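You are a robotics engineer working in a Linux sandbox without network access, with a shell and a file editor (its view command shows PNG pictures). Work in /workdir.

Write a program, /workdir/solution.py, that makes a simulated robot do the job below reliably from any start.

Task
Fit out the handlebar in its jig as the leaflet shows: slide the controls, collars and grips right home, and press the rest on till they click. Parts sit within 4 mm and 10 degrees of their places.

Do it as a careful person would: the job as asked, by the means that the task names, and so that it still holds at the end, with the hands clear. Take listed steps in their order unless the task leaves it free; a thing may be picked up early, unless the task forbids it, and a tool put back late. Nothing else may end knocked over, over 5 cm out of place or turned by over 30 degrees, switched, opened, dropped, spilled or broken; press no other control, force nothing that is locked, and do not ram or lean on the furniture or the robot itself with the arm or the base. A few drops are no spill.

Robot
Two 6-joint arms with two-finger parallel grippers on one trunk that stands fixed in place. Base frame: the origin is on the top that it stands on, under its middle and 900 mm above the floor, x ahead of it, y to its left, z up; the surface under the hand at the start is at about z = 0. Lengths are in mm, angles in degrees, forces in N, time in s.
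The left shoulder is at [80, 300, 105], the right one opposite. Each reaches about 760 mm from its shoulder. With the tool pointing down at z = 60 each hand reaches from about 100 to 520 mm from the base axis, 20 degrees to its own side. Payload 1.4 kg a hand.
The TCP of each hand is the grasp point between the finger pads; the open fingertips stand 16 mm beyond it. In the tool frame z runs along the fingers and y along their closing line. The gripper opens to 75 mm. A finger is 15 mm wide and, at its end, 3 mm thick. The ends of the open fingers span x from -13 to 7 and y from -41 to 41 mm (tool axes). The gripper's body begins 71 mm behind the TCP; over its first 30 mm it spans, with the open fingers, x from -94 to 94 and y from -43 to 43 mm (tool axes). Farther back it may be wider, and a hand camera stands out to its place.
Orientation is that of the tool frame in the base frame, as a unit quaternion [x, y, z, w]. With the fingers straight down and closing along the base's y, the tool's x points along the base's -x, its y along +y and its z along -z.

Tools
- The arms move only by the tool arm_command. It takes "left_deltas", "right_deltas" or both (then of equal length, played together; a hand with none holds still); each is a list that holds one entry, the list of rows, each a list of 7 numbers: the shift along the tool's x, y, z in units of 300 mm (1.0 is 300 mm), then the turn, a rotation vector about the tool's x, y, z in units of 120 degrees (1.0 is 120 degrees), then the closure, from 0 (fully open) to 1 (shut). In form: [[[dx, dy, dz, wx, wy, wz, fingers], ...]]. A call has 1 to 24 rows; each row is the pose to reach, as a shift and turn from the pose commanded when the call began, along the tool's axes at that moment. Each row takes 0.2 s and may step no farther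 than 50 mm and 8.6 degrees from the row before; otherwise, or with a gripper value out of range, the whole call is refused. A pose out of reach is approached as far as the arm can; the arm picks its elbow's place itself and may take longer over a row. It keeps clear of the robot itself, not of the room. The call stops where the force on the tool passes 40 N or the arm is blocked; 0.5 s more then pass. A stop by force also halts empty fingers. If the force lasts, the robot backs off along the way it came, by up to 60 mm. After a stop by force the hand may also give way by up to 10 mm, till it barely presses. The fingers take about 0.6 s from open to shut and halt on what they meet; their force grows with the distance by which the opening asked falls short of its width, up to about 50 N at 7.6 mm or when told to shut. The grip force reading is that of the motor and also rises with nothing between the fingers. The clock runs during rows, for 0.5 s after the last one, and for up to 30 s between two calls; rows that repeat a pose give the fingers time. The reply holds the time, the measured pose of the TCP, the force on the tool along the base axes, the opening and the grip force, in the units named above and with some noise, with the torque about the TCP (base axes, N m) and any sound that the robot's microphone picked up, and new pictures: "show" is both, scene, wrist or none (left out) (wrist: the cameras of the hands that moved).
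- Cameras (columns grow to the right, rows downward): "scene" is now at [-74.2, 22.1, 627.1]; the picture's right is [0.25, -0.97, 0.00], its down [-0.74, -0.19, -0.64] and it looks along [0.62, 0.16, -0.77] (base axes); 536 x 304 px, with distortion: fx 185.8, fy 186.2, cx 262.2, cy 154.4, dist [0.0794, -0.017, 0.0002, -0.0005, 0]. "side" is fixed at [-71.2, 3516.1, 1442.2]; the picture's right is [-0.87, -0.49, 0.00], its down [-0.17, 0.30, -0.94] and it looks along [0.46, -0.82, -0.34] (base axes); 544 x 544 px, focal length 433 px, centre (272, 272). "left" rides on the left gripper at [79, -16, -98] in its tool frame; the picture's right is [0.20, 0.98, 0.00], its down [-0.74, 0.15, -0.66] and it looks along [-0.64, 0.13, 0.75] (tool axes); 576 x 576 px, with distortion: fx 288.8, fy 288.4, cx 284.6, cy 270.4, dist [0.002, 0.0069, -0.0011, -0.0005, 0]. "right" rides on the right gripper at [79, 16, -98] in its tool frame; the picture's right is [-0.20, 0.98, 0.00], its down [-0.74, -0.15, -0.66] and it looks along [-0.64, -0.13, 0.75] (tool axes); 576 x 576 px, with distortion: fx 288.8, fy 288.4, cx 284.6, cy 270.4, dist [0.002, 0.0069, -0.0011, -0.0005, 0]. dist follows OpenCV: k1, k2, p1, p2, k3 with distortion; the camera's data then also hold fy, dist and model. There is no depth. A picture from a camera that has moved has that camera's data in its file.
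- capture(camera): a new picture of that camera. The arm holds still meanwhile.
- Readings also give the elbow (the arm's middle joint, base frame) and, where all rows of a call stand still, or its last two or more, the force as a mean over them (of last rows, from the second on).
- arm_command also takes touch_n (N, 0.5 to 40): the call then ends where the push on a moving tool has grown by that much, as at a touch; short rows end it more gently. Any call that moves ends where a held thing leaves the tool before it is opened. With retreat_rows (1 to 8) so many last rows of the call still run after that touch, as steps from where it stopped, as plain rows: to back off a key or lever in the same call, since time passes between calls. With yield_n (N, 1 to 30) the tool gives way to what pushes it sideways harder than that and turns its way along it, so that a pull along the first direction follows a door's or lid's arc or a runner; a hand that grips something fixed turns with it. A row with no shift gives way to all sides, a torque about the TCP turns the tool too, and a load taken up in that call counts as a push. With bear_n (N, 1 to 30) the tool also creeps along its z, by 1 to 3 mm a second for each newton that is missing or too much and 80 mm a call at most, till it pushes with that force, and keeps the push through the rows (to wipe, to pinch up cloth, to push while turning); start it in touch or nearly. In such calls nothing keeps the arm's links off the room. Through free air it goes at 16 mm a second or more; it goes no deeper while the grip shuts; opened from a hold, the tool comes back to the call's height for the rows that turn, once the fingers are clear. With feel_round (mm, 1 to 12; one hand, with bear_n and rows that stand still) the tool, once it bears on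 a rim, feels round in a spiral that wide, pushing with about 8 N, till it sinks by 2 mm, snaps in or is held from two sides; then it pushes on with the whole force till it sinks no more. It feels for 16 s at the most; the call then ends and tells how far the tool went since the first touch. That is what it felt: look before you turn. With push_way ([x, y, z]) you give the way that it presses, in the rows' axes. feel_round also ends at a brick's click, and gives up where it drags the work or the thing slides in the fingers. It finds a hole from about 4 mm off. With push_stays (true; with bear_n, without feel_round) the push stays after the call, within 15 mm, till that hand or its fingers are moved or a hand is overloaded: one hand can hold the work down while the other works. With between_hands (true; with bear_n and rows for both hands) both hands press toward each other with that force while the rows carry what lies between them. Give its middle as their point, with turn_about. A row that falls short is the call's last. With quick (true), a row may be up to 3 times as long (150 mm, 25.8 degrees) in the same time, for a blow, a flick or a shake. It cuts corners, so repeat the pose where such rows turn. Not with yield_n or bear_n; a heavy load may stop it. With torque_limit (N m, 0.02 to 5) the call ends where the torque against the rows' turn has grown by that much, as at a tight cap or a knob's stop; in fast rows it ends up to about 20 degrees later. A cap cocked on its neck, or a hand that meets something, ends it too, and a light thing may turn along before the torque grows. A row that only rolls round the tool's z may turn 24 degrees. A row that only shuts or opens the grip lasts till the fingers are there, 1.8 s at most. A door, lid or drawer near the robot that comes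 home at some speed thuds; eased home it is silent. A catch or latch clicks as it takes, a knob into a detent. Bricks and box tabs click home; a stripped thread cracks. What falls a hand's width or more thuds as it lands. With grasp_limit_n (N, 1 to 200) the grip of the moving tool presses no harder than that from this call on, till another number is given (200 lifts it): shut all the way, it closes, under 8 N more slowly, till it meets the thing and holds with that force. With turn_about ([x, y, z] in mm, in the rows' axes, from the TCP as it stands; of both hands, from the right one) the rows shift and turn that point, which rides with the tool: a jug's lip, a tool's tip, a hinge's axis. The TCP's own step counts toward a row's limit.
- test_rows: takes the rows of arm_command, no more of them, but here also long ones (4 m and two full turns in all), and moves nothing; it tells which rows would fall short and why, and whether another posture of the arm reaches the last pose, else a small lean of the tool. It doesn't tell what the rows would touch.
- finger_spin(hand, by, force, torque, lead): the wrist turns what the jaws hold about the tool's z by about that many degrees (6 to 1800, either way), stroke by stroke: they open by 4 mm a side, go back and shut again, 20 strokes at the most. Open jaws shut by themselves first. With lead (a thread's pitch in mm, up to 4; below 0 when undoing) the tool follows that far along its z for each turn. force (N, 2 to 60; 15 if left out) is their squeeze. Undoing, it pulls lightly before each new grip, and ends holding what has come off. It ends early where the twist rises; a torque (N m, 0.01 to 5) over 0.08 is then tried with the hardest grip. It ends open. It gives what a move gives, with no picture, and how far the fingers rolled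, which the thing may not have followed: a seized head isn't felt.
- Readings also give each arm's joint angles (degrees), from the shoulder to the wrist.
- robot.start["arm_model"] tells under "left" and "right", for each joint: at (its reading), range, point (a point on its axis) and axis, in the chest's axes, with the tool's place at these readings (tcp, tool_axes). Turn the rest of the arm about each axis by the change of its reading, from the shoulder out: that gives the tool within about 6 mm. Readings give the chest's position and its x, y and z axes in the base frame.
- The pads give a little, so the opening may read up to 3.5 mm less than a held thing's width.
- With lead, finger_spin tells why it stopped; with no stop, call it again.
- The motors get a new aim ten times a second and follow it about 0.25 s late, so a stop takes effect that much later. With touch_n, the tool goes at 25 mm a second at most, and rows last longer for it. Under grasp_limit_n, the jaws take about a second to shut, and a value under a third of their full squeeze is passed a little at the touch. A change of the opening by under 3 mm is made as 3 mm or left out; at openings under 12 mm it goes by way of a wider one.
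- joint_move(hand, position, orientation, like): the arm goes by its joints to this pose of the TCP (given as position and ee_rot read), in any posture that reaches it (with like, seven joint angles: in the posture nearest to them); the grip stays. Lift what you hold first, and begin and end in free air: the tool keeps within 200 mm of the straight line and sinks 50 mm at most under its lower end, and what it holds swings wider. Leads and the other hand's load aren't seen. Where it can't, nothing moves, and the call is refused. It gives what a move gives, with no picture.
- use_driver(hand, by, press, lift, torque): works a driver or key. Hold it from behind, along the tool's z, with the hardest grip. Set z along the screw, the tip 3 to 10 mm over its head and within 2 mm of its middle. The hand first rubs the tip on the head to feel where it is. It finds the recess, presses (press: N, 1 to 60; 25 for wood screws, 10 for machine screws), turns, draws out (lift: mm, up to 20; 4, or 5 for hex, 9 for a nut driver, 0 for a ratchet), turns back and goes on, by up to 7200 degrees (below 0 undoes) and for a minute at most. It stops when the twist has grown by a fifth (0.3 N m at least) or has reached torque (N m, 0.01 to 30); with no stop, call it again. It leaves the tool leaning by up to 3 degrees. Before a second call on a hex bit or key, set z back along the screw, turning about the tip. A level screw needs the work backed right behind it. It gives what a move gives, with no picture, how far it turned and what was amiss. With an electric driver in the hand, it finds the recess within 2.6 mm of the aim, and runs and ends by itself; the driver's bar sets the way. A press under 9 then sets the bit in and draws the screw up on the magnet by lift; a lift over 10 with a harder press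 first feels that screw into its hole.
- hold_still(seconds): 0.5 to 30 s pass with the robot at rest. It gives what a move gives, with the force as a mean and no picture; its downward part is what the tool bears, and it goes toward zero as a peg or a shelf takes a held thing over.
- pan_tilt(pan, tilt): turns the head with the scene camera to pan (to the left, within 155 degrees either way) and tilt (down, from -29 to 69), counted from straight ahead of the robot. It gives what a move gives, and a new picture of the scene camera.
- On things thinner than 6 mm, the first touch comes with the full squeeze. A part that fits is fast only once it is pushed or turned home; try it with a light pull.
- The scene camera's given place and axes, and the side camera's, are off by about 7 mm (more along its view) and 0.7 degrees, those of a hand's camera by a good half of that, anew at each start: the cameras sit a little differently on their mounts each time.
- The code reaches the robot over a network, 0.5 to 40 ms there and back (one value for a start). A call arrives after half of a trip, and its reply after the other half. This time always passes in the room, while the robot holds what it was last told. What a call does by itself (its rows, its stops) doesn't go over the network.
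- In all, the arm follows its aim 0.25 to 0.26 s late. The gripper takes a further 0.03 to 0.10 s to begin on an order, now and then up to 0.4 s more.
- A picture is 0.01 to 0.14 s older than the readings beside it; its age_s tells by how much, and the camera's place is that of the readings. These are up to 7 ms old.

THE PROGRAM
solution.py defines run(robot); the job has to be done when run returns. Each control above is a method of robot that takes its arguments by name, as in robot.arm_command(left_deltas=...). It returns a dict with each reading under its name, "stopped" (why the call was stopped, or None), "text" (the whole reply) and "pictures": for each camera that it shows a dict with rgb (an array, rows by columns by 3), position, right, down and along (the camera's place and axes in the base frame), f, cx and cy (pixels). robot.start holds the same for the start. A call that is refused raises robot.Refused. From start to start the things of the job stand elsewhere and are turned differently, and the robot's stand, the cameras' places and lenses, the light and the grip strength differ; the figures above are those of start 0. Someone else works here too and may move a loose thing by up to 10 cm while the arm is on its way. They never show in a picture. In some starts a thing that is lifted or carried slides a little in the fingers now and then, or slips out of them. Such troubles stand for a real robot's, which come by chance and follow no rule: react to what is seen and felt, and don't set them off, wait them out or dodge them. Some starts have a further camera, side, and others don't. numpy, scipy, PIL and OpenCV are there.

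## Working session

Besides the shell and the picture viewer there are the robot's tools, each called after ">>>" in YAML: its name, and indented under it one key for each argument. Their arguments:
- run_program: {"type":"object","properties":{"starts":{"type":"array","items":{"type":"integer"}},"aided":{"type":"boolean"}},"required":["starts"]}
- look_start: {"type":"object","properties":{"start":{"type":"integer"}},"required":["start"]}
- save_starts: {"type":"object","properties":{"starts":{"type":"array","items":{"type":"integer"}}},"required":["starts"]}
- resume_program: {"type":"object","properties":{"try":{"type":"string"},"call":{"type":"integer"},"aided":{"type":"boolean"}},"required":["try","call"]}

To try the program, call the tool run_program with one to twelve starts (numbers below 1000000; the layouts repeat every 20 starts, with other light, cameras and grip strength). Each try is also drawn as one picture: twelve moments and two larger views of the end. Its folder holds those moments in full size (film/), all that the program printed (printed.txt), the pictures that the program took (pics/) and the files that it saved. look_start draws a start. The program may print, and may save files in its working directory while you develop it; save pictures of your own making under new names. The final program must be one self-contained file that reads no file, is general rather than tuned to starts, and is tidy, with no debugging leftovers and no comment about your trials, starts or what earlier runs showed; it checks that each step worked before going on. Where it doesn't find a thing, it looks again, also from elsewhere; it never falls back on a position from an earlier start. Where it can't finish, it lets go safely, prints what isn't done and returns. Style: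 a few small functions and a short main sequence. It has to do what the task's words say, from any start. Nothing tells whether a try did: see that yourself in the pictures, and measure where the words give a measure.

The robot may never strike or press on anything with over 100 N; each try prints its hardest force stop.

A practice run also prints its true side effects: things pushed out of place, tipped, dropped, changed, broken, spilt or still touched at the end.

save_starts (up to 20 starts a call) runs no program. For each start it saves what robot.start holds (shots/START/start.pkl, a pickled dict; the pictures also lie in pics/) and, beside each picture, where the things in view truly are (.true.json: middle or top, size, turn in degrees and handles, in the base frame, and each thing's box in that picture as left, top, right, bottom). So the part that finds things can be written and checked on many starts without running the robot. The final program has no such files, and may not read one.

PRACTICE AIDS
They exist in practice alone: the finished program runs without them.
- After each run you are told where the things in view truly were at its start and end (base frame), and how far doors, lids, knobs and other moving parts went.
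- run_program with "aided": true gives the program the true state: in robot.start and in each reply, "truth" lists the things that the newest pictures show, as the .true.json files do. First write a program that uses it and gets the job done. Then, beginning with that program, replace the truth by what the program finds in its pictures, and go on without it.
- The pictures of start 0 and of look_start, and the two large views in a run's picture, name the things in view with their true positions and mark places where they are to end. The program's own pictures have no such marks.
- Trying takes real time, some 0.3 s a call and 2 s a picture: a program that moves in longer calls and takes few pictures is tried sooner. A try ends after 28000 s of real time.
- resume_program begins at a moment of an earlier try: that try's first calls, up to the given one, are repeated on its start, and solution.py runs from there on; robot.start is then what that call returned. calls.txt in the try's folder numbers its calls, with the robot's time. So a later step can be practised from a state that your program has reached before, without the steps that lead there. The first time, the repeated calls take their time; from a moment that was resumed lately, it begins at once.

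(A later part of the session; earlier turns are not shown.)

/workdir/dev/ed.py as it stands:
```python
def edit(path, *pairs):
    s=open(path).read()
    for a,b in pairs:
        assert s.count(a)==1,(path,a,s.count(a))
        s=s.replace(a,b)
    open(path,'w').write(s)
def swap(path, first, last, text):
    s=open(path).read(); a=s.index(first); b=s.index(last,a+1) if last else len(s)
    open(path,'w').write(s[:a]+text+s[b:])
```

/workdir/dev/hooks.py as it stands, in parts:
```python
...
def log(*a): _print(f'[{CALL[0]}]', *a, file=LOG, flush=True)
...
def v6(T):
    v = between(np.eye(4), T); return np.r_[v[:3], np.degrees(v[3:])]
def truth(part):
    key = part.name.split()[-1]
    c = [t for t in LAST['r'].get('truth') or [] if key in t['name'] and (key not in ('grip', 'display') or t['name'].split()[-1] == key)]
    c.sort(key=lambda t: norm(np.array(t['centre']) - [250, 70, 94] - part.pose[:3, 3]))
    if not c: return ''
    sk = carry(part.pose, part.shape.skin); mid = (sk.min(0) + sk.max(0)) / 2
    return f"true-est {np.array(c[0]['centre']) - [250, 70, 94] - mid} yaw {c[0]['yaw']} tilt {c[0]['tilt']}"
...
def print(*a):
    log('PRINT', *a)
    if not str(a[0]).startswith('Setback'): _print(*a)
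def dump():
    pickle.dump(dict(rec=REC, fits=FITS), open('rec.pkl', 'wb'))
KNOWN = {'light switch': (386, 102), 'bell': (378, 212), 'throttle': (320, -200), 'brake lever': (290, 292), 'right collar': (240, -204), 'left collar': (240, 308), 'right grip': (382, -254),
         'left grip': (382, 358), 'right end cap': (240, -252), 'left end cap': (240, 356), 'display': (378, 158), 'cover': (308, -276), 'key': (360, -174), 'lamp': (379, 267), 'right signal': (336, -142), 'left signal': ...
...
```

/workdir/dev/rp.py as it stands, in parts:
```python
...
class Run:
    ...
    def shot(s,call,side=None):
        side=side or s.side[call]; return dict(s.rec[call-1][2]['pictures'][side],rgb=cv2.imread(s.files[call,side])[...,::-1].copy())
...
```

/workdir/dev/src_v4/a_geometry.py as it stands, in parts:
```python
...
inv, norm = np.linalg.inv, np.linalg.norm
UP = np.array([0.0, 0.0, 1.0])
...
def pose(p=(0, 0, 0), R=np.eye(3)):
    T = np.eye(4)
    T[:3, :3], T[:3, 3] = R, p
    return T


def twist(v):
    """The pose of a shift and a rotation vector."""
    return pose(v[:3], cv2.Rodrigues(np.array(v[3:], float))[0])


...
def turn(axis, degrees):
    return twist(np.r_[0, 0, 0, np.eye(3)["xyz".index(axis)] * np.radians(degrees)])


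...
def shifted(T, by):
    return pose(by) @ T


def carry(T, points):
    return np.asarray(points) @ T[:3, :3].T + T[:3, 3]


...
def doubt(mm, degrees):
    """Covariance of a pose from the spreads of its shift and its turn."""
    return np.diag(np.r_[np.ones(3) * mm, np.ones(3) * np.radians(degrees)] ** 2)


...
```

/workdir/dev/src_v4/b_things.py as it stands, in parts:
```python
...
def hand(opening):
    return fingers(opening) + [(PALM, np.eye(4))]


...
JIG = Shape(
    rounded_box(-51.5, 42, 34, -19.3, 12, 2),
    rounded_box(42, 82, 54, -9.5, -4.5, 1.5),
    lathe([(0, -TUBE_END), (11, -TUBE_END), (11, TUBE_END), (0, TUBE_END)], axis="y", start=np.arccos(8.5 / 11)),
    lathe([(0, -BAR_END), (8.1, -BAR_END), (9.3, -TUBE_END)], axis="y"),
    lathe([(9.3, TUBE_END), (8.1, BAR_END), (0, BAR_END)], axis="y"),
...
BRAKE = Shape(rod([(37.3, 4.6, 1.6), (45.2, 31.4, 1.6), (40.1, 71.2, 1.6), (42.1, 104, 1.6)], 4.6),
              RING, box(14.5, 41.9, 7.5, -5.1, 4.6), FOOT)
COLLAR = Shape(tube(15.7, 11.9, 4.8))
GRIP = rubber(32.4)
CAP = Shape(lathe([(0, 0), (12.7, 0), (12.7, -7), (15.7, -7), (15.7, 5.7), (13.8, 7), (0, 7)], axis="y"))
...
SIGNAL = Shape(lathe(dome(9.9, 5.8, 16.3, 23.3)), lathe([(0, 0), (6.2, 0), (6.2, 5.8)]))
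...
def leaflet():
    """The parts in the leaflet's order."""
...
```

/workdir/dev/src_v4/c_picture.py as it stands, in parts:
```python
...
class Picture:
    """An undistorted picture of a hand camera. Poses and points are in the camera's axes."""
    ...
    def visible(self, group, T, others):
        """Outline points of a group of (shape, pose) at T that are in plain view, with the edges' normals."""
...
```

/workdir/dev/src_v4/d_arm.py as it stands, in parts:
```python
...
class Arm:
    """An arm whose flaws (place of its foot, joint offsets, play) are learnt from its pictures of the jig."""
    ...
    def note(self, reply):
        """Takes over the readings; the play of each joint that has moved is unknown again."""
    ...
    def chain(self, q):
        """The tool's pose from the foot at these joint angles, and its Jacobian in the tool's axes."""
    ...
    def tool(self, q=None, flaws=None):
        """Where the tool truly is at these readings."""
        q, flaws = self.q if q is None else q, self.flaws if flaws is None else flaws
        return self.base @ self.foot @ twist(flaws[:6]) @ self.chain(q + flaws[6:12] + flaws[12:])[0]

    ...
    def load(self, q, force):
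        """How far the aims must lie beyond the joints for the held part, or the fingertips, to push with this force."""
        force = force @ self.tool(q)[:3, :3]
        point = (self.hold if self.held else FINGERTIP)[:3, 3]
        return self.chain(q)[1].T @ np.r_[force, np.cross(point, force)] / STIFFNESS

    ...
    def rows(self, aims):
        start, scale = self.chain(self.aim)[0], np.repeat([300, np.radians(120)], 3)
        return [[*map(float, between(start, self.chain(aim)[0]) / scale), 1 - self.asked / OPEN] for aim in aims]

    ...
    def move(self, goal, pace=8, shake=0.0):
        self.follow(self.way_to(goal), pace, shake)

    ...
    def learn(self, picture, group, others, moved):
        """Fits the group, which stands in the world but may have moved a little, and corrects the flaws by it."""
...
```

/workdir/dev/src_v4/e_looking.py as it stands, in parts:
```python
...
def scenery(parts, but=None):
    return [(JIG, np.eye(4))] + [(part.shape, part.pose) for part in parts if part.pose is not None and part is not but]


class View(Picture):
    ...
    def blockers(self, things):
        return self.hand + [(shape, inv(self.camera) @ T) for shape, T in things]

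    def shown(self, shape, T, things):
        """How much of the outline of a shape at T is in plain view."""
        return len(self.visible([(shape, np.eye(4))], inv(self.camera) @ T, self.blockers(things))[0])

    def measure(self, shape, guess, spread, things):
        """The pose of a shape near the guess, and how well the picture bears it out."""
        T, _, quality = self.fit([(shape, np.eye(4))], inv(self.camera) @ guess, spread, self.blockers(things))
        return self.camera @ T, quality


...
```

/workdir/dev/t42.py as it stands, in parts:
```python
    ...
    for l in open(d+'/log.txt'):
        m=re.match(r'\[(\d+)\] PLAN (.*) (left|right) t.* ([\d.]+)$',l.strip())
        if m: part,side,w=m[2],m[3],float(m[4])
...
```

```bash
cd /workdir; export OMP_NUM_THREADS=1 OPENBLAS_NUM_THREADS=1; cat > dev/t45.py <<'E'
# t45.py run part starts... : true rel position (board shift removed via cover/display truth ignored) before and after each insert
import re,sys,numpy as np
for s in sys.argv[3:]:
    L=open(f'/workdir/runs/{sys.argv[1]}_start{s}/log.txt').read().split('\n'); rows=[]; 
    for l in L:
        m=re.match(r'\[(\d+)\] held (.*) q (.*) rel \[(.*?)\] .* true-est \[(.*)\]',l)
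        if m and sys.argv[2] in m[2]:
            rel=np.array(m[4].split(),float); d=np.array(m[5].split(),float); rows.append((m[1],m[3],rel,d))
        elif rows and ('>> insert' in l or '>> press' in l or 'PLAN' in l): rows.append(l.split()[-1] if '>>' in l else 'end')
        if rows and rows[-1]=='end': break
    f=lambda v:','.join('%.1f'%x for x in v)
    for i,r in enumerate(rows):
        if isinstance(r,str) and r!='end' and i>2 and not isinstance(rows[i-2],str):
            a,b=rows[i-2],rows[i-1]
            print(s,a[0],f'q {a[1]:14s} before true',f(a[2][:3]+a[3]),'tilt',f(a[2][3:5]),'d',f(a[3]),'-> after true',f(b[2][:3]+b[3]),'est',f(b[2][:3]),r)
E
python dev/t45.py 017 key 32 34 39 40 44 45 48 49; echo; python dev/t45.py 017 lamp 34 49 32;  echo; python dev/t45.py 017 "left signal" 34 39 40 48 49 | cut -c1-150; echo; python dev/t45.py 017 "right signal" 39
```

```text
32 442 q j68 66 64      before true -1.6,2.8,15.9 tilt 5.9,5.6 d 0.5,-0.1,0.6 -> after true -0.1,0.0,0.7 est 2.2,-0.6,-1.5 press
34 470 q j62 70 72      before true -2.3,2.6,15.9 tilt 5.5,-5.8 d -4.9,0.9,2.2 -> after true -3.9,0.0,1.7 est 0.7,-1.1,-0.1 press
39 509 q j56 63 74      before true -2.3,1.7,16.9 tilt 5.7,-5.8 d -4.7,-0.4,3.0 -> after true -19.4,-15.6,-6.2 est -14.8,-16.5,-9.5 insert
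39 518 q j61 50 52      before true -3.7,1.7,16.9 tilt 5.6,5.6 d -1.7,-0.0,1.9 -> after true 0.1,-0.1,0.7 est 4.5,-1.0,-2.3 press
40 419 q j68 78 78      before true -0.4,-2.7,14.8 tilt -5.9,-5.7 d -2.1,0.1,1.1 -> after true -14.2,9.2,0.7 est -12.1,9.6,-1.2 insert
40 427 q j65 76 74      before true -2.6,1.6,17.8 tilt 5.6,5.4 d -0.5,-0.7,1.7 -> after true 1.0,-4.0,5.7 est 2.7,-3.6,4.1 insert
40 439 q j67 83 83      before true 0.7,0.6,14.9 tilt 5.6,-5.8 d -1.8,-1.3,0.6 -> after true -7.1,-9.1,4.8 est -5.3,-8.5,4.3 insert
40 451 q j69 71 33      before true -1.7,-2.7,15.8 tilt -5.6,5.6 d -0.7,-1.3,0.9 -> after true 2.0,4.2,4.7 est 3.2,4.6,4.0 insert
40 463 q j69 71 67      before true -1.7,1.7,16.8 tilt 5.9,5.7 d -0.3,-0.8,1.5 -> after true 0.0,0.0,0.7 est 1.5,0.5,-0.8 press
44 399 q j59 42 47      before true -3.7,2.7,15.9 tilt 5.5,5.6 d -1.4,0.7,2.4 -> after true 0.0,-0.1,0.7 est 2.7,-0.9,-2.1 press
45 416 q j63 66 73      before true -1.3,2.7,16.8 tilt 5.6,-5.6 d -3.0,0.1,2.6 -> after true -10.2,-9.3,5.7 est -6.8,-10.4,2.6 insert
45 424 q j55 51 31      before true -4.7,1.6,14.9 tilt 5.4,5.7 d -2.2,0.0,2.7 -> after true 0.0,-0.1,0.7 est 2.8,-1.1,-2.0 press
48 447 q j72 73 70      before true -0.3,2.7,15.8 tilt 5.7,-5.8 d -2.7,0.7,1.8 -> after true -0.9,-1.1,3.7 est 1.5,-1.5,1.8 press
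49 474 q j66 73 70      before true -1.3,2.7,14.9 tilt 5.8,-5.7 d -3.5,0.8,2.5 -> after true -0.9,-1.1,3.7 est 2.3,-1.4,1.1 press

34 498 q j58 78 81      before true -2.1,-0.9,11.1 tilt 5.8,-5.4 d -2.3,-0.7,-1.3 -> after true -3.0,-2.0,2.1 est -0.8,-0.5,3.3 insert
34 506 q j65 76 74      before true -3.1,-2.0,12.1 tilt -5.8,-5.6 d -2.1,-1.8,-1.3 -> after true -3.0,0.0,1.1 est -0.6,0.3,3.3 insert
34 518 q j63 76 82      before true -2.1,0.0,12.2 tilt -5.5,5.8 d -3.3,-1.3,-1.4 -> after true -2.0,0.0,1.1 est -0.3,1.4,4.2 insert
34 526 q j57 80 81      before true -3.1,0.0,11.3 tilt 5.7,6.2 d -2.9,-0.1,-1.4 -> after true -2.0,-1.0,1.1 est -0.6,0.7,4.4 insert
34 536 q j56 83 84      before true -3.1,-1.0,15.0 tilt 5.5,-5.8 d -2.8,-0.5,-0.4 -> after true -3.0,-2.0,2.1 est -0.7,-0.5,3.2 insert
34 544 q j62 74 76      before true -3.1,-1.1,13.0 tilt -5.4,-5.8 d -2.3,-1.6,-1.1 -> after true -2.0,0.0,1.1 est -0.3,-0.5,2.5 press
49 508 q j59 84 81      before true -1.1,2.0,12.0 tilt 5.8,-5.2 d -0.5,2.1,0.5 -> after true -4.0,-2.0,5.2 est -4.7,-3.6,5.2 insert
49 516 q j57 86 87      before true -0.1,0.9,16.0 tilt -6.2,-5.9 d -0.2,0.8,0.2 -> after true -4.0,6.0,5.1 est -4.6,4.7,5.0 insert
49 522 q j50 87 87      before true -0.1,1.9,16.3 tilt -6.3,5.9 d -0.3,2.0,0.3 -> after true 0.9,0.0,1.1 est 0.7,-1.4,1.8 press
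32 469 q j60 80 79      before true 0.9,1.0,14.0 tilt 5.7,-5.7 d 0.9,2.0,0.6 -> after true 0.0,-1.0,2.1 est -0.2,-0.8,2.2 press

34 599 q j57 58 68      before true -4.8,-2.2,14.3 tilt -6.0,5.3 d -3.1,0.4,-0.3 -> after true 10.7,8.4,0.0 est 12.9,9.1,0.2 insert
34 606 q j63 72 83      before true -0.6,-3.0,17.4 tilt -5.4,-6.0 d -3.4,-1.0,2.0 -> after true -21.3,8.2,0.0 est -18.7,8.1,1.3 insert
34 619 q j53 85 85      before true -5.0,0.9,11.3 tilt 5.2,6.0 d -2.2,0.4,-0.0 -> after true -1.8,-1.1,-0.1 est 2.3,-1.9,-0.3 press
39 622 q j68 45 54      before true -3.9,-3.2,14.4 tilt -5.9,5.8 d -2.0,-1.5,1.8 -> after true 9.5,11.5,1.0 est 10.1,13.0,-0.3 insert
39 631 q j62 58 61      before true -1.9,1.1,14.3 tilt 5.6,5.6 d -0.4,-0.7,0.1 -> after true 3.3,-4.1,4.9 est 4.7,-5.3,3.6 insert
39 641 q 66 65          before true 0.3,1.1,17.4 tilt 5.8,-5.8 d -2.2,-1.0,0.5 -> after true -3.8,-3.1,4.8 est -3.1,-3.0,3.5 insert
39 652 q 58 65          before true -0.7,-1.0,15.3 tilt -5.6,-5.6 d -2.6,0.5,-0.2 -> after true -15.2,10.3,0.0 est -12.9,10.1,-0.9 insert
39 661 q 50 55          before true -2.9,-4.2,14.3 tilt -6.0,5.8 d -0.2,-2.5,0.7 -> after true 10.5,9.5,1.0 est 9.5,12.7,0.4 insert
39 678 q 78 78          before true 2.3,-4.0,4.9 tilt -0.3,-0.6 d -0.7,0.1,0.1 -> after true -2.8,-1.8,34.9 est -2.6,-1.8,35.9 insert
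39 685 q 71 71          before true 1.3,1.1,13.3 tilt 5.7,-5.8 d -0.5,-1.4,-0.1 -> after true 0.2,-1.0,1.8 est -0.9,0.1,0.6 press
40 559 q j66 65 75      before true 2.3,-1.2,11.4 tilt -6.1,-5.9 d 1.0,1.0,-2.9 -> after true 0.1,1.1,0.8 est -3.3,3.8,3.5 insert
40 571 q j42 j54 80 80  before true 4.5,1.1,15.3 tilt 5.4,-6.6 d 2.6,3.9,-3.5 -> after true 0.2,0.9,0.8 est -1.1,-1.8,3.1 press
48 541 q j65 88 80      before true -1.9,-3.2,14.3 tilt -5.9,5.7 d 0.6,-1.1,0.8 -> after true 14.6,5.2,0.0 est 11.7,7.7,-0.2 insert
48 548 q 68 62          before true 3.3,-5.0,19.3 tilt -5.3,-5.7 d 1.4,-2.4,0.9 -> after true -11.1,6.2,5.0 est -10.3,6.6,4.4 insert
48 557 q 84 86          before true -2.0,1.1,13.3 tilt 5.5,5.9 d 0.1,-0.5,-0.7 -> after true 10.5,-9.2,5.0 est 10.5,-9.9,5.3 insert
48 564 q 0 0            before true 1.2,2.0,9.3 tilt 5.5,-5.5 d -0.8,-0.7,-2.3 -> after true 0.3,-0.1,0.9 est -2.4,-4.9,7.3 insert
48 572 q j60 92 93      before true -3.0,-3.2,9.4 tilt -6.4,6.3 d -0.4,-0.7,0.5 -> after true 13.7,5.2,1.0 est 12.0,5.9,2.2 insert
48 587 q 0 0            before true -0.7,2.0,3.8 tilt 0.4,-0.2 d 1.8,-0.4,-1.6 -> after true 0.2,0.1,28.9 est -1.5,1.7,29.3 insert
48 594 q 62 76          before true 3.3,1.2,12.3 tilt 5.9,-5.7 d 0.7,-0.3,-1.4 -> after true 1.3,-3.1,4.9 est -1.0,-1.9,4.9 insert
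48 603 q 0 0            before true 2.2,2.1,12.3 tilt 5.7,-5.5 d 0.7,-0.4,-1.3 -> after true 0.4,-0.1,1.9 est -1.9,-1.4,3.6 insert
48 613 q j60 81 61      before true -0.9,-2.1,11.4 tilt -5.8,5.9 d 1.1,-0.0,-0.8 -> after true 13.6,4.2,1.0 est 11.2,5.8,1.7 insert
48 626 q 81 75          before true 1.3,-6.1,17.3 tilt -5.7,-5.9 d -1.0,-2.8,1.8 -> after true -15.2,6.1,0.0 est -14.6,6.5,-0.3 insert
48 639 q 73 88          before true -1.9,2.1,16.3 tilt 5.9,5.6 d -0.6,-0.1,-0.3 -> after true 1.2,-0.9,0.8 est -1.1,0.2,2.3 press
49 580 q 82 75          before true -2.8,-4.0,16.4 tilt -5.6,5.3 d -1.0,-1.8,1.2 -> after true 14.6,3.2,1.0 est 11.9,6.8,-0.2 insert
49 587 q 80 71          before true 2.4,-5.1,19.3 tilt -5.4,-6.2 d 0.7,-2.8,1.9 -> after true -17.4,4.1,0.0 est -15.9,4.6,-1.0 insert
49 598 q 92 92          before true 0.1,0.1,14.3 tilt 5.6,5.7 d 2.1,-1.9,-0.0 -> after true 10.5,-9.1,4.9 est 8.6,-6.3,2.8 insert
49 611 q 92 92          before true 3.3,0.2,17.4 tilt 6.1,-5.9 d 2.0,-2.4,-0.0 -> after true 0.2,-0.8,1.0 est -1.7,-0.2,3.9 insert
49 618 q 77 77          before true -0.8,-1.1,15.3 tilt -5.6,5.2 d 1.4,0.2,-1.1 -> after true 15.6,6.2,0.0 est 12.3,6.4,0.9 insert
49 629 q 82 77          before true 2.3,1.9,12.3 tilt -5.5,-5.8 d -0.1,3.8,-4.4 -> after true 0.3,1.0,0.9 est -0.8,0.2,2.3 press

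39 582 q j53 66 83      before true -2.9,2.1,17.4 tilt 6.1,5.7 d -0.4,-0.3,0.7 -> after true 2.5,-4.1,4.9 est 1.5,-3.7,5.4 insert
39 588 q j56 51 56      before true 2.3,-2.0,14.3 tilt -5.6,-5.6 d 0.7,-0.3,0.7 -> after true 1.2,0.0,0.9 est -0.1,0.2,1.4 press
```

```bash
cd /workdir; export OMP_NUM_THREADS=1 OPENBLAS_NUM_THREADS=1
cat > dev/scene.py <<'E'
# reconstructs the scene of recorded runs from the truth: for each picture call, side, fitted parts, held part
exec(open('/workdir/dev/rp.py').read().split("if __name__")[0]); import re
exec('KNOWN'+open('/workdir/dev/hooks.py').read().split('\nKNOWN')[1].split('\nmain')[0])
O=np.array([250,70,94.])
def mid(p,T): sk=carry(T,p.shape.skin); return (sk.min(0)+sk.max(0))/2
def start_of(name):
    f=f'/workdir/shots/{int(name.split("start")[1])}/start.pkl'
    class R: start=pickle.load(open(f,'rb'))
    return R
def states(R):
    """yields call, side, reply, info(tag, part name, true centre), parts status dict name->'mat'|'fit'|'other'"""
    L={}
    for l in open(R.dir+'/log.txt'):
        m=re.match(r'\[(\d+)\] (held|seen|UNSEEN) (.*) q (.*) rel \[(.*?)\] tcp \[(.*?)\].* true-est \[(.*)\] yaw (\S+) tilt (\S+)',l)
        if m: L[int(m[1])]=dict(tag=m[2],name=m[3],q=m[4],rel=np.array(m[5].split(),float),tcp=np.array(m[6].split(),float),d=np.array(m[7].split(),float),yaw=float(m[8]),tilt=float(m[9]))
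    return L
E
ls shots; python - <<'E'
import pickle,glob,numpy as np,collections
T=collections.defaultdict(list)
for s in (40,44,45,48,49):
    rec=pickle.load(open(f'/workdir/runs/017_start{s}/rec.pkl','rb'))['rec']
    for n,k,r in rec[400:]:
        if k.get('show'):
            for x in r.get('truth') or []:
                if x['centre'][2]>80: T[x['name'],x['centre'][1]>70 and x['name'][:3] in('gri','rib','bar','tur')].append(x['centre']+[x['tilt']]+x['foot_top_z'])
for k,v in T.items(): print(k,len(v),np.round(np.median(v,0)-[250,70,94,0,94,94],1))
print(rec[5][2].keys())
E
```

```text
0
1
10
11
12
13
14
15
16
17
18
19
2
3
38
4
41
43
5
6
7
8
9
('brass bell', False) 496 [ -4.  65.   4.   0. -26.  34.]
('hand brake lever', False) 496 [ 17. 131.  -8.  10. -34.  19.]
('light switch', False) 483 [ -5. -65.  -4.   0. -26.  19.]
('thumb throttle', False) 450 [-10. -83.  -5.   0. -26.  16.]
('grip collar', True) 455 [  0.  97.  -1.  90. -18.  16.]
('ribbed grip', True) 496 [  0. 152.  -1.  90. -18.  17.]
('grip collar', False) 432 [  0. -97.  -1.  90. -18.  16.]
('ribbed grip', False) 496 [   0. -152.   -1.   90.  -18.   17.]
('bar end cap', True) 416 [  0. 209.   0.  90. -16.  16.]
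('bar end cap', False) 386 [   0. -210.    0.   90.  -16.   16.]
('speed display', False) 496 [ 6.  0. 19.  0. 12. 26.]
('display cover', False) 483 [ 6.  0. 21.  0. 12. 29.]
('power key', False) 456 [-40.   0.  20.   0.  12.  27.]
('front lamp', False) 393 [67.  0. 16.  0. -4. 35.]
('turn signal', False) 338 [ 67. -42.   8.   0.  -4.  19.]
('turn signal', True) 284 [67. 42. 19.  8.  5. 33.]
('handlebar leaflet', False) 76 [232. -40.  55.   0. -94. 204.]
dict_keys(['stopped', 'text', 'time', 'left_position', 'left_ee_rot', 'left_force', 'left_mean force', 'left_moment', 'left_opening', 'left_gripper_force', 'left_joint angles', 'left_elbow', 'right_position', 'right_ee_rot', 'right_force', 'right_mean force', 'right_moment', 'right_opening', 'right_gripper_force', 'right_joint angles', 'right_elbow', "right joints allow a turn about the tool's z of", 'chest position', 'chest axes', 'truth', 'pictures', 'wall', 'aims'])
```

>>> save_starts:
  starts: [32,34,39,40,44,45,46,47,48,49,50,51]

```text
shots/32: start.pkl, pics/000_scene.true.json, pics/000_right.true.json, pics/000_left.true.json, pics/000_side.true.json
shots/34: start.pkl, pics/000_scene.true.json, pics/000_right.true.json, pics/000_left.true.json, pics/000_side.true.json
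shots/39: start.pkl, pics/000_scene.true.json, pics/000_right.true.json, pics/000_left.true.json, pics/000_side.true.json
shots/40: start.pkl, pics/000_scene.true.json, pics/000_right.true.json, pics/000_left.true.json, pics/000_side.true.json
shots/44: start.pkl, pics/000_scene.true.json, pics/000_right.true.json, pics/000_left.true.json, pics/000_side.true.json
shots/45: start.pkl, pics/000_scene.true.json, pics/000_right.true.json, pics/000_left.true.json, pics/000_side.true.json
shots/46: start.pkl, pics/000_scene.true.json, pics/000_right.true.json, pics/000_left.true.json, pics/000_side.true.json
shots/47: start.pkl, pics/000_scene.true.json, pics/000_right.true.json, pics/000_left.true.json, pics/000_side.true.json
shots/48: start.pkl, pics/000_scene.true.json, pics/000_right.true.json, pics/000_left.true.json, pics/000_side.true.json
shots/49: start.pkl, pics/000_scene.true.json, pics/000_right.true.json, pics/000_left.true.json, pics/000_side.true.json
shots/50: start.pkl, pics/000_scene.true.json, pics/000_right.true.json, pics/000_left.true.json, pics/000_side.true.json
shots/51: start.pkl, pics/000_scene.true.json, pics/000_right.true.json, pics/000_left.true.json, pics/000_side.true.json
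```

```bash
cd /workdir; export OMP_NUM_THREADS=1 OPENBLAS_NUM_THREADS=1; cat >> dev/scene.py <<'E'
def key_of(p): return {'end cap':'cap','signal':'signal','lever':'brake'}.get(p.name.split(' ',1)[-1],p.name.split()[-1])
def truth_of(p,truth,near):
    k=key_of(p); c=[t for t in truth or [] if k in t['name'] and (k not in('grip','display') or t['name'].split()[-1]==k)]
    return min(c,key=lambda t:norm(t['centre']-O-near),default=None)
def rest(p):
    if p.shape is BRAKE: return p.home@turn('y',10)
    return p.home
def walk(name):
    """yields (call, side, reply, kw, parts, work(log entry or None), shift) for every call; parts carry .state"""
    R=Run(name); L=states(R); parts=leaflet(); byname={p.name:p for p in parts}; order=[]
    for l in open(R.dir+'/log.txt'):
        m=re.match(r'\[(\d+)\] PLAN (.*) (left|right) t',l)
        if m: order.append((int(m[1]),m[2]))
    for p in parts:
        p.start=pose(np.r_[np.subtract(KNOWN[p.name],(250,70)),0],p.home[:3,:3])@p.lying; p.pose=p.start; p.state='mat'; p.true=mid(p,p.start); p.begun=False
    shift=np.zeros(3)
    for i,(n,k,r) in enumerate(R.rec):
        c=i+1; work=[nm for cc,nm in order if cc<c][-1:] ; e=L.get(c)
        for nm in work: byname[nm].begun=True
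        if k.get('show'):
            for p in parts:
                t=truth_of(p,r.get('truth'),p.true)
                if t is not None and (p.begun or 'signal' not in p.name) and (np.sign(t['centre'][1]-70)==np.sign(p.true[1]) or not p.on_bar):
                    if 'signal' in p.name and p.name not in work and p.state!='fit' and norm(t['centre']-O-p.true)>15: continue
                    p.true=t['centre']-O
            done=[p for p in parts if p.begun and p.name not in work and norm((p.true-mid(p,rest(p))-shift)[[0,2]])<8 and abs((p.true-mid(p,rest(p))-shift)[1])<12]
            if len(done)>2:
                E=np.array([p.true-mid(p,rest(p)) for p in done if p.shape is not BRAKE]); shift=np.median(E,0)*[1,1,0]
            for p in parts:
                if p in done: p.state,p.pose='fit',rest(p)
                elif norm(p.true-mid(p,p.start))<6: p.state,p.pose='mat',p.start
                else: p.state,p.pose='other',pose(p.true-mid(p,pose(R=p.home[:3,:3])),p.home[:3,:3])
            if e:
                p=byname[e['name']]; e['part']=p
                if p.state=='fit' and (e['tag']=='held'): p.state='other'
        yield c,R.side.get(c),r,k,parts,e,shift,R
class Replay(View):
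    def __init__(s,arm,shot):
        Picture.__init__(s,shot); s.camera=arm.tool()@arm.mount; s.hand=[(shape,inv(arm.mount)@T) for shape,T in hand(arm.opening)]
def movers(arms,k):
    return [a for sd,a in arms.items() if sd+'_deltas' in k or k.get('hand')==sd]
def seat(arm,R,c):
    f=[f for f in R.fits if f['call']==c and f['group'][0][0]=='JIG']
    if len(f)>=5 and f[4]['spread'][0,0]>150:
        T=inv(f[4]['guess'])@inv(arm.mount); arm.base=T@inv(arm.foot@arm.chain(arm.q)[0]); arm.located=True
E
cat > dev/t46.py <<'E'
# rest poses of fitted parts relative to the jig, by vision
exec(open('/workdir/dev/scene.py').read()); import collections
out=collections.defaultdict(list)
for name in sys.argv[1:]:
    rob=start_of(name); arms={s:Arm(rob,s) for s in('right','left')}; n=0
    for c,side,r,k,parts,e,shift,R in walk(name):
        if not side: continue
        f=[f for f in R.fits if f['call']==c and f['group'][0][0]=='JIG']
        if not f or f[-1]['out'][2]<0.58 or c<60: continue
        n+=1
        if n%3: continue
        arm=arms[side]; arm.note(r); v=Replay(arm,R.shot(c)); v.camera=inv(f[-1]['out'][0])
        if v.shown(JIG,np.eye(4),scenery(parts)[1:])<200: continue
        for p in parts:
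            if p.state=='fit' and v.shown(p.shape,p.pose,scenery(parts,p))>50:
                T,q=v.measure(p.shape,p.pose,doubt(1.5,2),scenery(parts,p))
                out[p.name].append(np.r_[T[:3,3]-p.home[:3,3],v6(pose(R=T[:3,:3]@p.home[:3,:3].T))[3:],q])
pickle.dump(dict(out),open(f'/tmp/t46_{sys.argv[1]}.pkl','wb'))
E
(python dev/t46.py 017_start40 017_start48 017_start44 &  python dev/t46.py 017_start49 017_start34 017_start39; wait); python - <<'E'
import pickle,numpy as np,collections
np.set_printoptions(precision=1,suppress=True,linewidth=200)
o=collections.defaultdict(list)
for s in (40,49):
    for k,v in pickle.load(open(f'/tmp/t46_017_start{s}.pkl','rb')).items(): o[k]+=v
for k,v in o.items():
    v=np.array(v); v[:,6]*=100; print('%-14s'%k,len(v),np.median(v,0),'mad',1.5*np.median(abs(v-np.median(v,0)),0))
E
```

```text
bell           84 [-0.2  0.   0.3 -0.3 -0.1 -0.  72.6] mad [ 0.6  0.7  1.2  0.9  0.4  0.4 12.5]
throttle       50 [-0.3 -0.1 -0.2 -0.1  0.1  0.4 51.8] mad [ 0.4  0.4  0.7  0.7  0.4  0.5 15.4]
brake lever    50 [ 0.1  0.5  0.5 -0.8  9.8 -0.4 65.7] mad [ 0.3  0.4  0.5  0.6  1.1  1.  12.1]
display        40 [-0.1 -0.1  1.5  0.3  0.  -0.1 93.5] mad [0.3 0.3 0.5 0.4 0.7 0.2 8.4]
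left grip      34 [-0.2 -0.  -0.  -0.3  0.  -0.2 96.4] mad [0.3 0.4 1.3 0.4 0.2 0.3 2.7]
cover          40 [-0.  -0.   0.5  0.4  0.2  0.2 86. ] mad [0.4 0.3 1.1 0.8 0.4 0.3 8.5]
lamp           18 [ 0.2 -0.3  0.9  0.   1.   0.1 75.8] mad [0.1 0.2 0.3 0.1 0.3 0.3 6.5]
right grip     22 [-0.5  0.1 -1.3  0.  -0.  -0.2 92.5] mad [0.5 0.3 0.8 0.3 0.2 0.2 3.7]
left collar    6 [-0.6  0.3  0.8 -0.  -0.1  0.5 83.9] mad [0.2 0.2 0.  0.9 0.2 0.3 4.3]
```

```bash
cd /workdir; export OMP_NUM_THREADS=1 OPENBLAS_NUM_THREADS=1; python - <<'E'
exec(open('/workdir/dev/ed.py').read())
edit('dev/scene.py',("(np.sign(t['centre'][1]-70)==np.sign(p.true[1]) or not p.on_bar)","(np.sign(t['centre'][1]-70)==np.sign(p.true[1]) or p.shape not in(COLLAR,GRIP,CAP))"),
("    if p.shape is BRAKE: return p.home@turn('y',10)\n    return p.home","    if p.shape is BRAKE: return p.home@turn('y',10)\n    return shifted(p.home,-0.6*UP*(not p.clicks))"))
E
cat > dev/t47.py <<'E'
# replay of the arm filter with jig (+ fitted parts); saves per look: q, camera, measurement, truth.   t47.py tag mode runs...
exec(open('/workdir/dev/scene.py').read()); import time
tag,mode=sys.argv[1:3]
if os.path.exists(f'/workdir/dev/var_{tag}.py'): exec(open(f'/workdir/dev/var_{tag}.py').read())
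_fit=Picture.fit; LASTFIT=[None]
def fit_(s,*a): LASTFIT[0]=_fit(s,*a); return LASTFIT[0]
Picture.fit=fit_
for name in sys.argv[3:]:
    rob=start_of(name); arms={s:Arm(rob,s) for s in('right','left')}; out=[]; t0=time.time()
    for c,side,r,k,parts,e,shift,R in walk(name):
        for a in movers(arms,k): a.note(r)
        if not side or c>700: continue
        arm=arms[side]
        if not arm.located: seat(arm,R,c)
        if not arm.located: continue
        v=Replay(arm,R.shot(c)); before=v.camera
        fixed=[(JIG,np.eye(4))]+[(p.shape,p.pose) for p in parts if p.state=='fit' and mode=='all']
        others=[(p.shape,p.pose) for p in parts if p.state!='fit' or mode!='all']
        if e and e['tag']=='held':   # true place of the held part is only known to 1 mm: fine for occlusion
            pass
        n=len(v.visible(fixed,inv(v.camera),v.blockers(others))[0]); q=0; LASTFIT[0]=None
        if n>120:
            q=arm.learn(v,fixed,v.blockers(others),0)
            if q<0.5: q=arm.learn(v,fixed,v.blockers(others),1)
        out.append(dict(call=c,side=side,q=arm.q,before=before,camera=arm.tool()@arm.mount,tool=arm.tool(),n=n,quality=q,fit=LASTFIT[0],shift=shift,force=arm.force,opening=arm.opening,aim=r['aims'][side][0],
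                        e=e and dict({k:v for k,v in e.items() if k!='part'},true=e['part'].true.copy(),home=e['part'].home),base=arm.base,mount=arm.mount,time=r['time']))
    pickle.dump(out,open(f'/tmp/t47_{tag}_{name}.pkl','wb')); print(name,len(out),time.time()-t0)
E
(python dev/t47.py all all 017_start40 017_start48 017_start44 017_start50 017_start32 &  python dev/t47.py all all 017_start49 017_start34 017_start39 017_start45 017_start51; wait)
```

```text
017_start49 234 38.04534339904785
017_start34 228 34.17004585266113
017_start39 242 35.61227369308472
017_start45 251 41.98950004577637
017_start51 222 36.440038442611694
017_start40 217 34.426687479019165
017_start48 234 35.44947814941406
017_start44 240 38.56798553466797
017_start50 249 38.151305198669434
017_start32 255 41.11737275123596
```

```bash
cd /workdir; export OMP_NUM_THREADS=1 OPENBLAS_NUM_THREADS=1; cat > dev/t48.py <<'E'
# held-part errors near the fitting: old (log) vs replayed camera
exec(open('/workdir/dev/scene.py').read()); import collections
P={p.name:p for p in leaflet()}; T=collections.defaultdict(list)
for f in sorted(glob.glob(f'/tmp/t47_{sys.argv[1]}_*.pkl')):
    per=collections.defaultdict(list)
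    for o in pickle.load(open(f,'rb')):
        e=o['e']
        if not e or e['tag']!='held' or o['opening']<5: continue
        p=P[e['name']]; along=-e['rel'][:3]@p.way
        if not (p.entry+2<along<p.entry+25 and norm(np.cross(e['rel'][:3],p.way))<10): continue
        Rp=twist(np.r_[0,0,0,np.radians(e['rel'][3:])])[:3,:3]@p.home[:3,:3]
        if p.round: 
            # home was spun: recover the spin from the tool's heading
            best=min(range(0,360,30),key=lambda s:norm((o['tool'][:3,3]-Rp@turn('z',s)[:3,:3]@e['tcp'])-(p.home[:3,3]+e['rel'][:3]))); Rp=Rp@turn('z',best)[:3,:3]
        est=pose(o['tool'][:3,3]-Rp@e['tcp'],Rp)
        per[p.name].append(np.r_[e['d']-o['shift'],e['true']-o['shift']-mid(p,est),o['quality']*100,o['n']])
    for k,v in per.items(): T[k].append((np.mean(v[:4],0),np.std(v[:6],0)))
f=lambda a:'%4.1f %4.1f %4.1f'%tuple(a)
for k,v in T.items():
    M=np.array([x[0] for x in v]); S=np.array([x[1] for x in v])
    print('%-13s'%k,len(v),'old',f(M[:,:3].mean(0)),'sd',f(M[:,:3].std(0)),'in',f(S[:,:3].mean(0)),'| new',f(M[:,3:6].mean(0)),'sd',f(M[:,3:6].std(0)),'in',f(S[:,3:6].mean(0)),'q %d n %d'%tuple(M[:,6:].min(0)))
E
python dev/t48.py all
```

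```text
light switch  10 old -0.5  1.4 -0.6 sd  0.4  1.2  0.5 in  0.2  0.3  0.3 | new -0.6  1.2 -0.5 sd  0.4  1.2  0.6 in  0.2  0.3  0.3 q 60 n 220
bell          10 old -0.4 -0.7 -0.8 sd  0.4  0.4  0.6 in  0.2  0.4  0.1 | new -0.4 -0.8 -1.0 sd  0.4  0.4  0.6 in  0.2  0.4  0.1 q 58 n 286
throttle      10 old -0.7  0.4 -0.0 sd  0.7  0.7  0.4 in  0.2  0.3  0.4 | new -0.7  0.6 -0.2 sd  0.6  1.0  0.5 in  0.2  0.3  0.4 q 51 n 267
brake lever   10 old  0.0  0.1  1.1 sd  1.0  0.4  0.5 in  0.3  0.4  0.4 | new -0.0  0.2  1.2 sd  0.8  0.5  0.6 in  0.3  0.4  0.4 q 54 n 270
right collar  10 old  0.4  0.1  0.3 sd  0.7  0.5  0.5 in  0.2  0.4  0.2 | new  0.4  0.0  0.2 sd  0.8  0.5  0.4 in  0.2  0.3  0.2 q 62 n 280
left collar   10 old -2.0  0.5  0.2 sd  1.6  0.7  0.3 in  0.2  0.3  0.3 | new -1.9  0.8  0.3 sd  1.7  1.6  0.6 in  0.3  0.3  0.3 q 47 n 234
right grip    10 old -0.1 -0.2  1.1 sd  0.6  0.7  0.5 in  0.2  0.4  0.3 | new  0.3 -0.2 -0.1 sd  0.9  0.4  0.5 in  0.2  0.3  0.3 q 60 n 216
left grip     10 old -0.9 -0.3  0.4 sd  0.7  0.4  0.7 in  0.6  0.6  0.2 | new -0.5  0.3  0.3 sd  0.3  0.6  0.5 in  0.3  0.7  0.4 q 53 n 249
right end cap 10 old  0.8 -0.5  0.3 sd  1.5  2.7  0.8 in  0.4  0.5  0.3 | new -0.4 -1.3  0.4 sd  0.5  3.5  1.1 in  0.4  0.5  0.3 q 53 n 245
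left end cap  9 old -0.7  0.7  0.6 sd  1.1  0.5  0.4 in  0.3  0.3  0.3 | new -1.0  1.0 -0.5 sd  1.0  0.8  0.6 in  0.2  0.4  0.2 q 48 n 281
display       9 old  0.8  0.1 -0.5 sd  0.5  0.8  0.5 in  0.2  0.3  0.2 | new  0.9  0.5 -0.1 sd  0.5  0.7  0.4 in  0.3  0.3  0.2 q 52 n 733
cover         9 old -0.2  0.2  0.4 sd  0.3  0.3  0.7 in  0.1  0.1  0.2 | new -0.5  0.0  0.8 sd  0.3  0.3  0.3 in  0.1  0.1  0.1 q 56 n 818
key           9 old -2.2  0.4  1.8 sd  1.0  0.3  0.6 in  0.5  0.3  0.5 | new -1.3  0.2  1.1 sd  0.9  0.2  0.6 in  0.3  0.2  0.2 q 63 n 902
lamp          8 old  0.5  0.8 -0.1 sd  0.2  0.9  0.6 in  0.3  0.4  0.3 | new  0.8  1.0  0.6 sd  0.2  0.9  0.6 in  0.3  0.3  0.3 q 71 n 931
right signal  8 old -0.1 -0.3  0.2 sd  0.4  0.4  0.6 in  0.3  0.3  0.4 | new 71.2 -171.1 -94.4 sd  0.9  0.7  2.1 in  0.9  1.1  6.6 q 61 n 885
left signal   8 old  0.3 -1.1  0.0 sd  0.9  1.1  1.0 in  0.9  1.5  1.5 | new  0.2 -83.6 -13.8 sd  1.3  0.9  2.0 in  1.7  2.1  4.6 q 67 n 914
```

```bash
cd /workdir; export OMP_NUM_THREADS=1 OPENBLAS_NUM_THREADS=1; python - <<'E'
exec(open('/workdir/dev/ed.py').read())
swap('dev/scene.py',"        if k.get('show'):\n","            for p in parts:\n                if p in done","""        if k.get('show'):
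            for p in parts:
                tr=r.get('truth') or []
                if p.shape is SIGNAL:
                    o=[x for x in parts if x.shape is SIGNAL and x is not p][0]
                    tr=[t for t in tr if norm(t['centre']-O-o.true)>3 or p.name not in work and norm(t['centre']-O-p.true)<norm(t['centre']-O-o.true)]
                    if p.name not in work: tr=[t for t in tr if norm(t['centre']-O-p.true)<8]
                t=truth_of(p,tr,p.true)
                if t is not None and (np.sign(t['centre'][1]-70)==np.sign(p.true[1]) or p.shape not in(COLLAR,GRIP,CAP)): p.true=t['centre']-O
            done=[p for p in parts if p.begun and p.name not in work and norm((p.true-mid(p,rest(p))-shift)[[0,2]])<8 and abs((p.true-mid(p,rest(p))-shift)[1])<12]
            use=[p for p in done if p.shape not in (BRAKE,SIGNAL)]
            if len(use)>2:
                E=np.array([p.true[:2]-END[p.name] for p in use]); Y=np.array([END[p.name][1] for p in use])
                a,b=np.linalg.lstsq(np.c_[np.ones(len(Y)),Y],E[:,0],rcond=None)[0]; at=byname[work[0]].home[1,3] if work else 0
                shift=np.array([(a+b*at)*(abs(E[:,0]).max()>1),np.mean(E[:,1])*(abs(np.mean(E[:,1]))>0.6),0])
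""")
edit('dev/scene.py',("def key_of","""END={'light switch':(-5,-65),'bell':(-4,65),'throttle':(-10,-83),'left collar':(0,97),'right collar':(0,-97),'left grip':(0,152),'right grip':(0,-152),'left end cap':(0,209.4),'right end cap':(0,-209.6),'display':(6,0),'cover':(6,0),'key':(-40,0),'lamp':(67,0)}
def key_of"""))
E
(python dev/t47.py all all 017_start40 017_start48 017_start44 017_start50 017_start32 &  python dev/t47.py all all 017_start49 017_start34 017_start39 017_start45 017_start51; wait) >/dev/null; python dev/t48.py all
```

```text
light switch  10 old -0.5  1.4 -0.6 sd  0.4  1.2  0.5 in  0.2  0.3  0.3 | new -0.6  1.2 -0.5 sd  0.4  1.2  0.6 in  0.2  0.3  0.3 q 60 n 220
bell          10 old -0.4 -0.7 -0.8 sd  0.4  0.4  0.6 in  0.2  0.4  0.1 | new -0.4 -0.8 -1.0 sd  0.4  0.4  0.6 in  0.2  0.4  0.1 q 58 n 286
throttle      10 old -0.7  0.4 -0.0 sd  0.7  0.7  0.4 in  0.2  0.3  0.4 | new -0.7  0.5 -0.2 sd  0.6  1.0  0.5 in  0.2  0.3  0.4 q 51 n 267
brake lever   10 old -0.1  0.1  1.1 sd  0.8  0.4  0.5 in  0.3  0.4  0.4 | new -0.2  0.2  1.2 sd  0.6  0.5  0.6 in  0.3  0.4  0.4 q 54 n 270
right collar  10 old  0.4  0.1  0.3 sd  0.9  0.5  0.5 in  0.2  0.4  0.2 | new  0.3  0.0  0.3 sd  1.0  0.5  0.4 in  0.2  0.3  0.2 q 62 n 280
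left collar   10 old -1.6  0.5  0.2 sd  1.2  0.7  0.3 in  0.2  0.3  0.3 | new -1.5  0.8  0.3 sd  1.3  1.6  0.6 in  0.3  0.3  0.3 q 47 n 234
right grip    10 old -0.0 -0.2  1.1 sd  0.7  0.7  0.5 in  0.2  0.4  0.3 | new  0.4 -0.2 -0.1 sd  1.0  0.4  0.5 in  0.2  0.3  0.3 q 60 n 216
left grip     10 old -1.0 -0.2  0.4 sd  0.8  0.5  0.7 in  0.6  0.6  0.2 | new -0.6  0.4  0.3 sd  0.3  0.6  0.5 in  0.3  0.7  0.4 q 53 n 249
right end cap 10 old  1.0 -0.1  0.3 sd  1.9  2.6  0.8 in  0.4  0.5  0.3 | new -0.2 -0.8  0.4 sd  0.5  3.3  1.1 in  0.4  0.6  0.3 q 53 n 245
left end cap  9 old  0.0  0.5  0.6 sd  1.6  0.6  0.4 in  0.3  0.4  0.3 | new -0.3  0.9 -0.5 sd  0.8  0.9  0.6 in  0.2  0.4  0.2 q 48 n 281
display       9 old  0.2  0.1 -0.5 sd  0.3  0.8  0.5 in  0.2  0.3  0.2 | new  0.3  0.5 -0.1 sd  0.3  0.7  0.4 in  0.3  0.3  0.2 q 52 n 733
cover         9 old -0.3  0.1  0.4 sd  0.3  0.3  0.7 in  0.1  0.1  0.2 | new -0.5  0.0  0.8 sd  0.3  0.3  0.3 in  0.1  0.1  0.1 q 56 n 818
key           9 old -2.2  0.4  1.8 sd  1.0  0.3  0.6 in  0.5  0.3  0.5 | new -1.3  0.1  1.1 sd  1.0  0.2  0.6 in  0.3  0.2  0.2 q 63 n 902
lamp          8 old  0.5  0.8 -0.1 sd  0.3  0.9  0.6 in  0.3  0.4  0.3 | new  0.8  1.0  0.6 sd  0.2  1.0  0.6 in  0.3  0.3  0.3 q 71 n 931
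right signal  8 old -0.1 -0.4  0.2 sd  0.5  0.4  0.6 in  0.3  0.3  0.4 | new -0.2 -1.0  1.1 sd  0.5  0.3  0.6 in  0.5  0.3  0.3 q 63 n 838
left signal   8 old  0.2 -1.1  0.0 sd  0.9  1.1  1.0 in  0.9  1.5  1.5 | new -0.3 -0.9  1.5 sd  1.1  1.8  0.7 in  1.0  1.6  0.6 q 67 n 951
```

```bash
cd /workdir; export OMP_NUM_THREADS=1 OPENBLAS_NUM_THREADS=1; for s in 32 34 39 40 44 45 48 49 50 51; do grep -A1 -m1 -B1 -E "held left collar q.* rel \[[^]]* 1[12][0-9]\.[0-9]* " runs/017_start$s/log.txt >/dev/null; awk '/PLAN left collar/{f=1} f&&/held left collar/{n++; if(n==3||n==4)print substr(FILENAME,15,2), $0} /PLAN right grip/{f=0}' runs/017_start$s/log.txt | sed 's/  */ /g; s/held left collar//; s/f \[.*true-est/d/' | cut -c1-150; done;  python dev/rp.py /tmp/a.png 1 3 -f 017_start48:$(awk '/PLAN left collar/{f=1} f&&/held left collar/{n++; if(n==3){gsub(/[][]/,"",$1);print $1}}' runs/017_start48/log.txt) 017_start50:$(awk '/PLAN left collar/{f=1} f&&/held left collar/{n++; if(n==3){gsub(/[][]/,"",$1);print $1}}' runs/017_start50/log.txt) 017_start50:$(awk '/PLAN left grip/{f=1} f&&/held left grip/{n++; if(n==4){gsub(/[][]/,"",$1);print $1}}' runs/017_start50/log.txt)
```

```text
32 [201]  q j65 78 78 rel [ -0.4 121.2 -0.3 -0.3 -0. 0.3] tcp [-0.2 9.1 10.5] d [-0.6 0.8 0.3] yaw 143.0 tilt 90
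32 [203]  q j75 84 85 rel [ 0. 105.9 0.5 -1.8 -0.3 -0.3] tcp [-0.2 9.2 10.4] d [-2.1 1.1 0.5] yaw 100.0 tilt 92
34 [192]  q j79 78 82 rel [ -0. 122.7 -0.3 -0.3 0.1 -0.3] tcp [-0. 3.9 13.2] d [-3. -0.7 0.3] yaw 93.0 tilt 91
34 [194]  q j75 83 83 rel [ 0.3 103.5 0.1 -1.7 -0.1 -0.4] tcp [ 0. 4.1 13.1] d [-2.3 -0.5 -0.1] yaw 101.0 tilt 93
39 [185]  q j63 73 74 rel [ 0.9 123.3 0.6 -0. -0.4 -0.3] tcp [-0.2 9.4 10.4] d [-0.9 1.7 1.4] yaw -167.0 tilt 90
39 [187]  q j61 72 72 rel [ 1.2 122. -0.5 0.1 -0.2 -0.4] tcp [-0.3 9.5 10.3] d [-1.2 1. 0.5] yaw -161.0 tilt 90
40 [180]  q j63 73 74 rel [ 0.8 122.7 0.1 0.1 -0.2 -0.5] tcp [-0.2 9.3 11.6] d [-0.8 0.3 -0.1] yaw -26.0 tilt 90
40 [182]  q j59 74 70 rel [ 0.2 123.3 -0.6 0.2 -0. -0. ] tcp [-0.1 9.4 11.6] d [-0.2 -0.3 0.6] yaw 10.0 tilt 90
44 [179]  q j63 81 80 rel [ -0.8 123.6 -0.4 -0.3 -0.2 0.2] tcp [-0.1 5.9 12.5] d [-3.2 -0.6 0.4] yaw 53.0 tilt 91
44 [181]  q j67 82 80 rel [ 0.1 104.8 0.4 -2. -0.2 -0.4] tcp [-0. 6. 12.4] d [-3.1 0.2 -0.4] yaw 78.0 tilt 92
45 [176]  q j62 74 72 rel [ -0.7 123.2 1.3 0.3 0.2 0.2] tcp [-0.1 9.6 9.8] d [-0.3 0.8 0.7] yaw -17.0 tilt 90
45 [178]  q j53 74 71 rel [ -0.8 122.7 0. 0.4 -0. -0.1] tcp [-0.2 9.6 9.8] d [-1.2 1.3 1. ] yaw -24.0 tilt 90
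48 [186]  q j67 73 76 rel [ 0.2 122.4 -1.3 -0. -0.1 0. ] tcp [-0.4 9.2 12.1] d [-1.2 1.6 0.3] yaw 73.0 tilt 90
48 [188]  q j73 80 82 rel [ 0.3 105.1 0.4 -1.8 -0.1 -1.3] tcp [-0.5 9.2 12. ] d [-2.3 0.9 0.6] yaw 75.0 tilt 92
49 [229]  q j50 67 69 rel [ -1.2 121.8 0.2 -0.2 0.2 0.3] tcp [-0.1 5.3 12.6] d [-3.8 -0.8 -0.2] yaw -19.0 tilt 90
49 [231]  q j51 67 67 rel [ 0.8 121.8 -0.2 -0.3 0. -1. ] tcp [-0.1 5.4 12.6] d [-3.8 -0.8 0.2] yaw -27.0 tilt 89
50 [201]  q j62 74 75 rel [ -0.1 121.9 -0.9 0.5 0.3 -0.2] tcp [-0.2 6.6 11.8] d [-2.9 0.1 -0.1] yaw -135.0 tilt 90
50 [203]  q j66 73 75 rel [ -0.1 102.1 -0.2 -1.9 -0.2 -0.5] tcp [-0.2 6.7 11.7] d [-3. 0.9 0.3] yaw 110.0 tilt 92
51 [181]  q j59 70 74 rel [ -1.2 123.4 0.1 -0. 0.1 -0.1] tcp [-0.2 8.8 10.1] d [-0.8 0.6 0.9] yaw -25.0 tilt 90
51 [183]  q j54 70 72 rel [ -0.1 121.2 -0. 0.2 -0. -0.1] tcp [-0.2 8.9 10.1] d [-0.9 0.8 0. ] yaw -52.0 tilt 90
```

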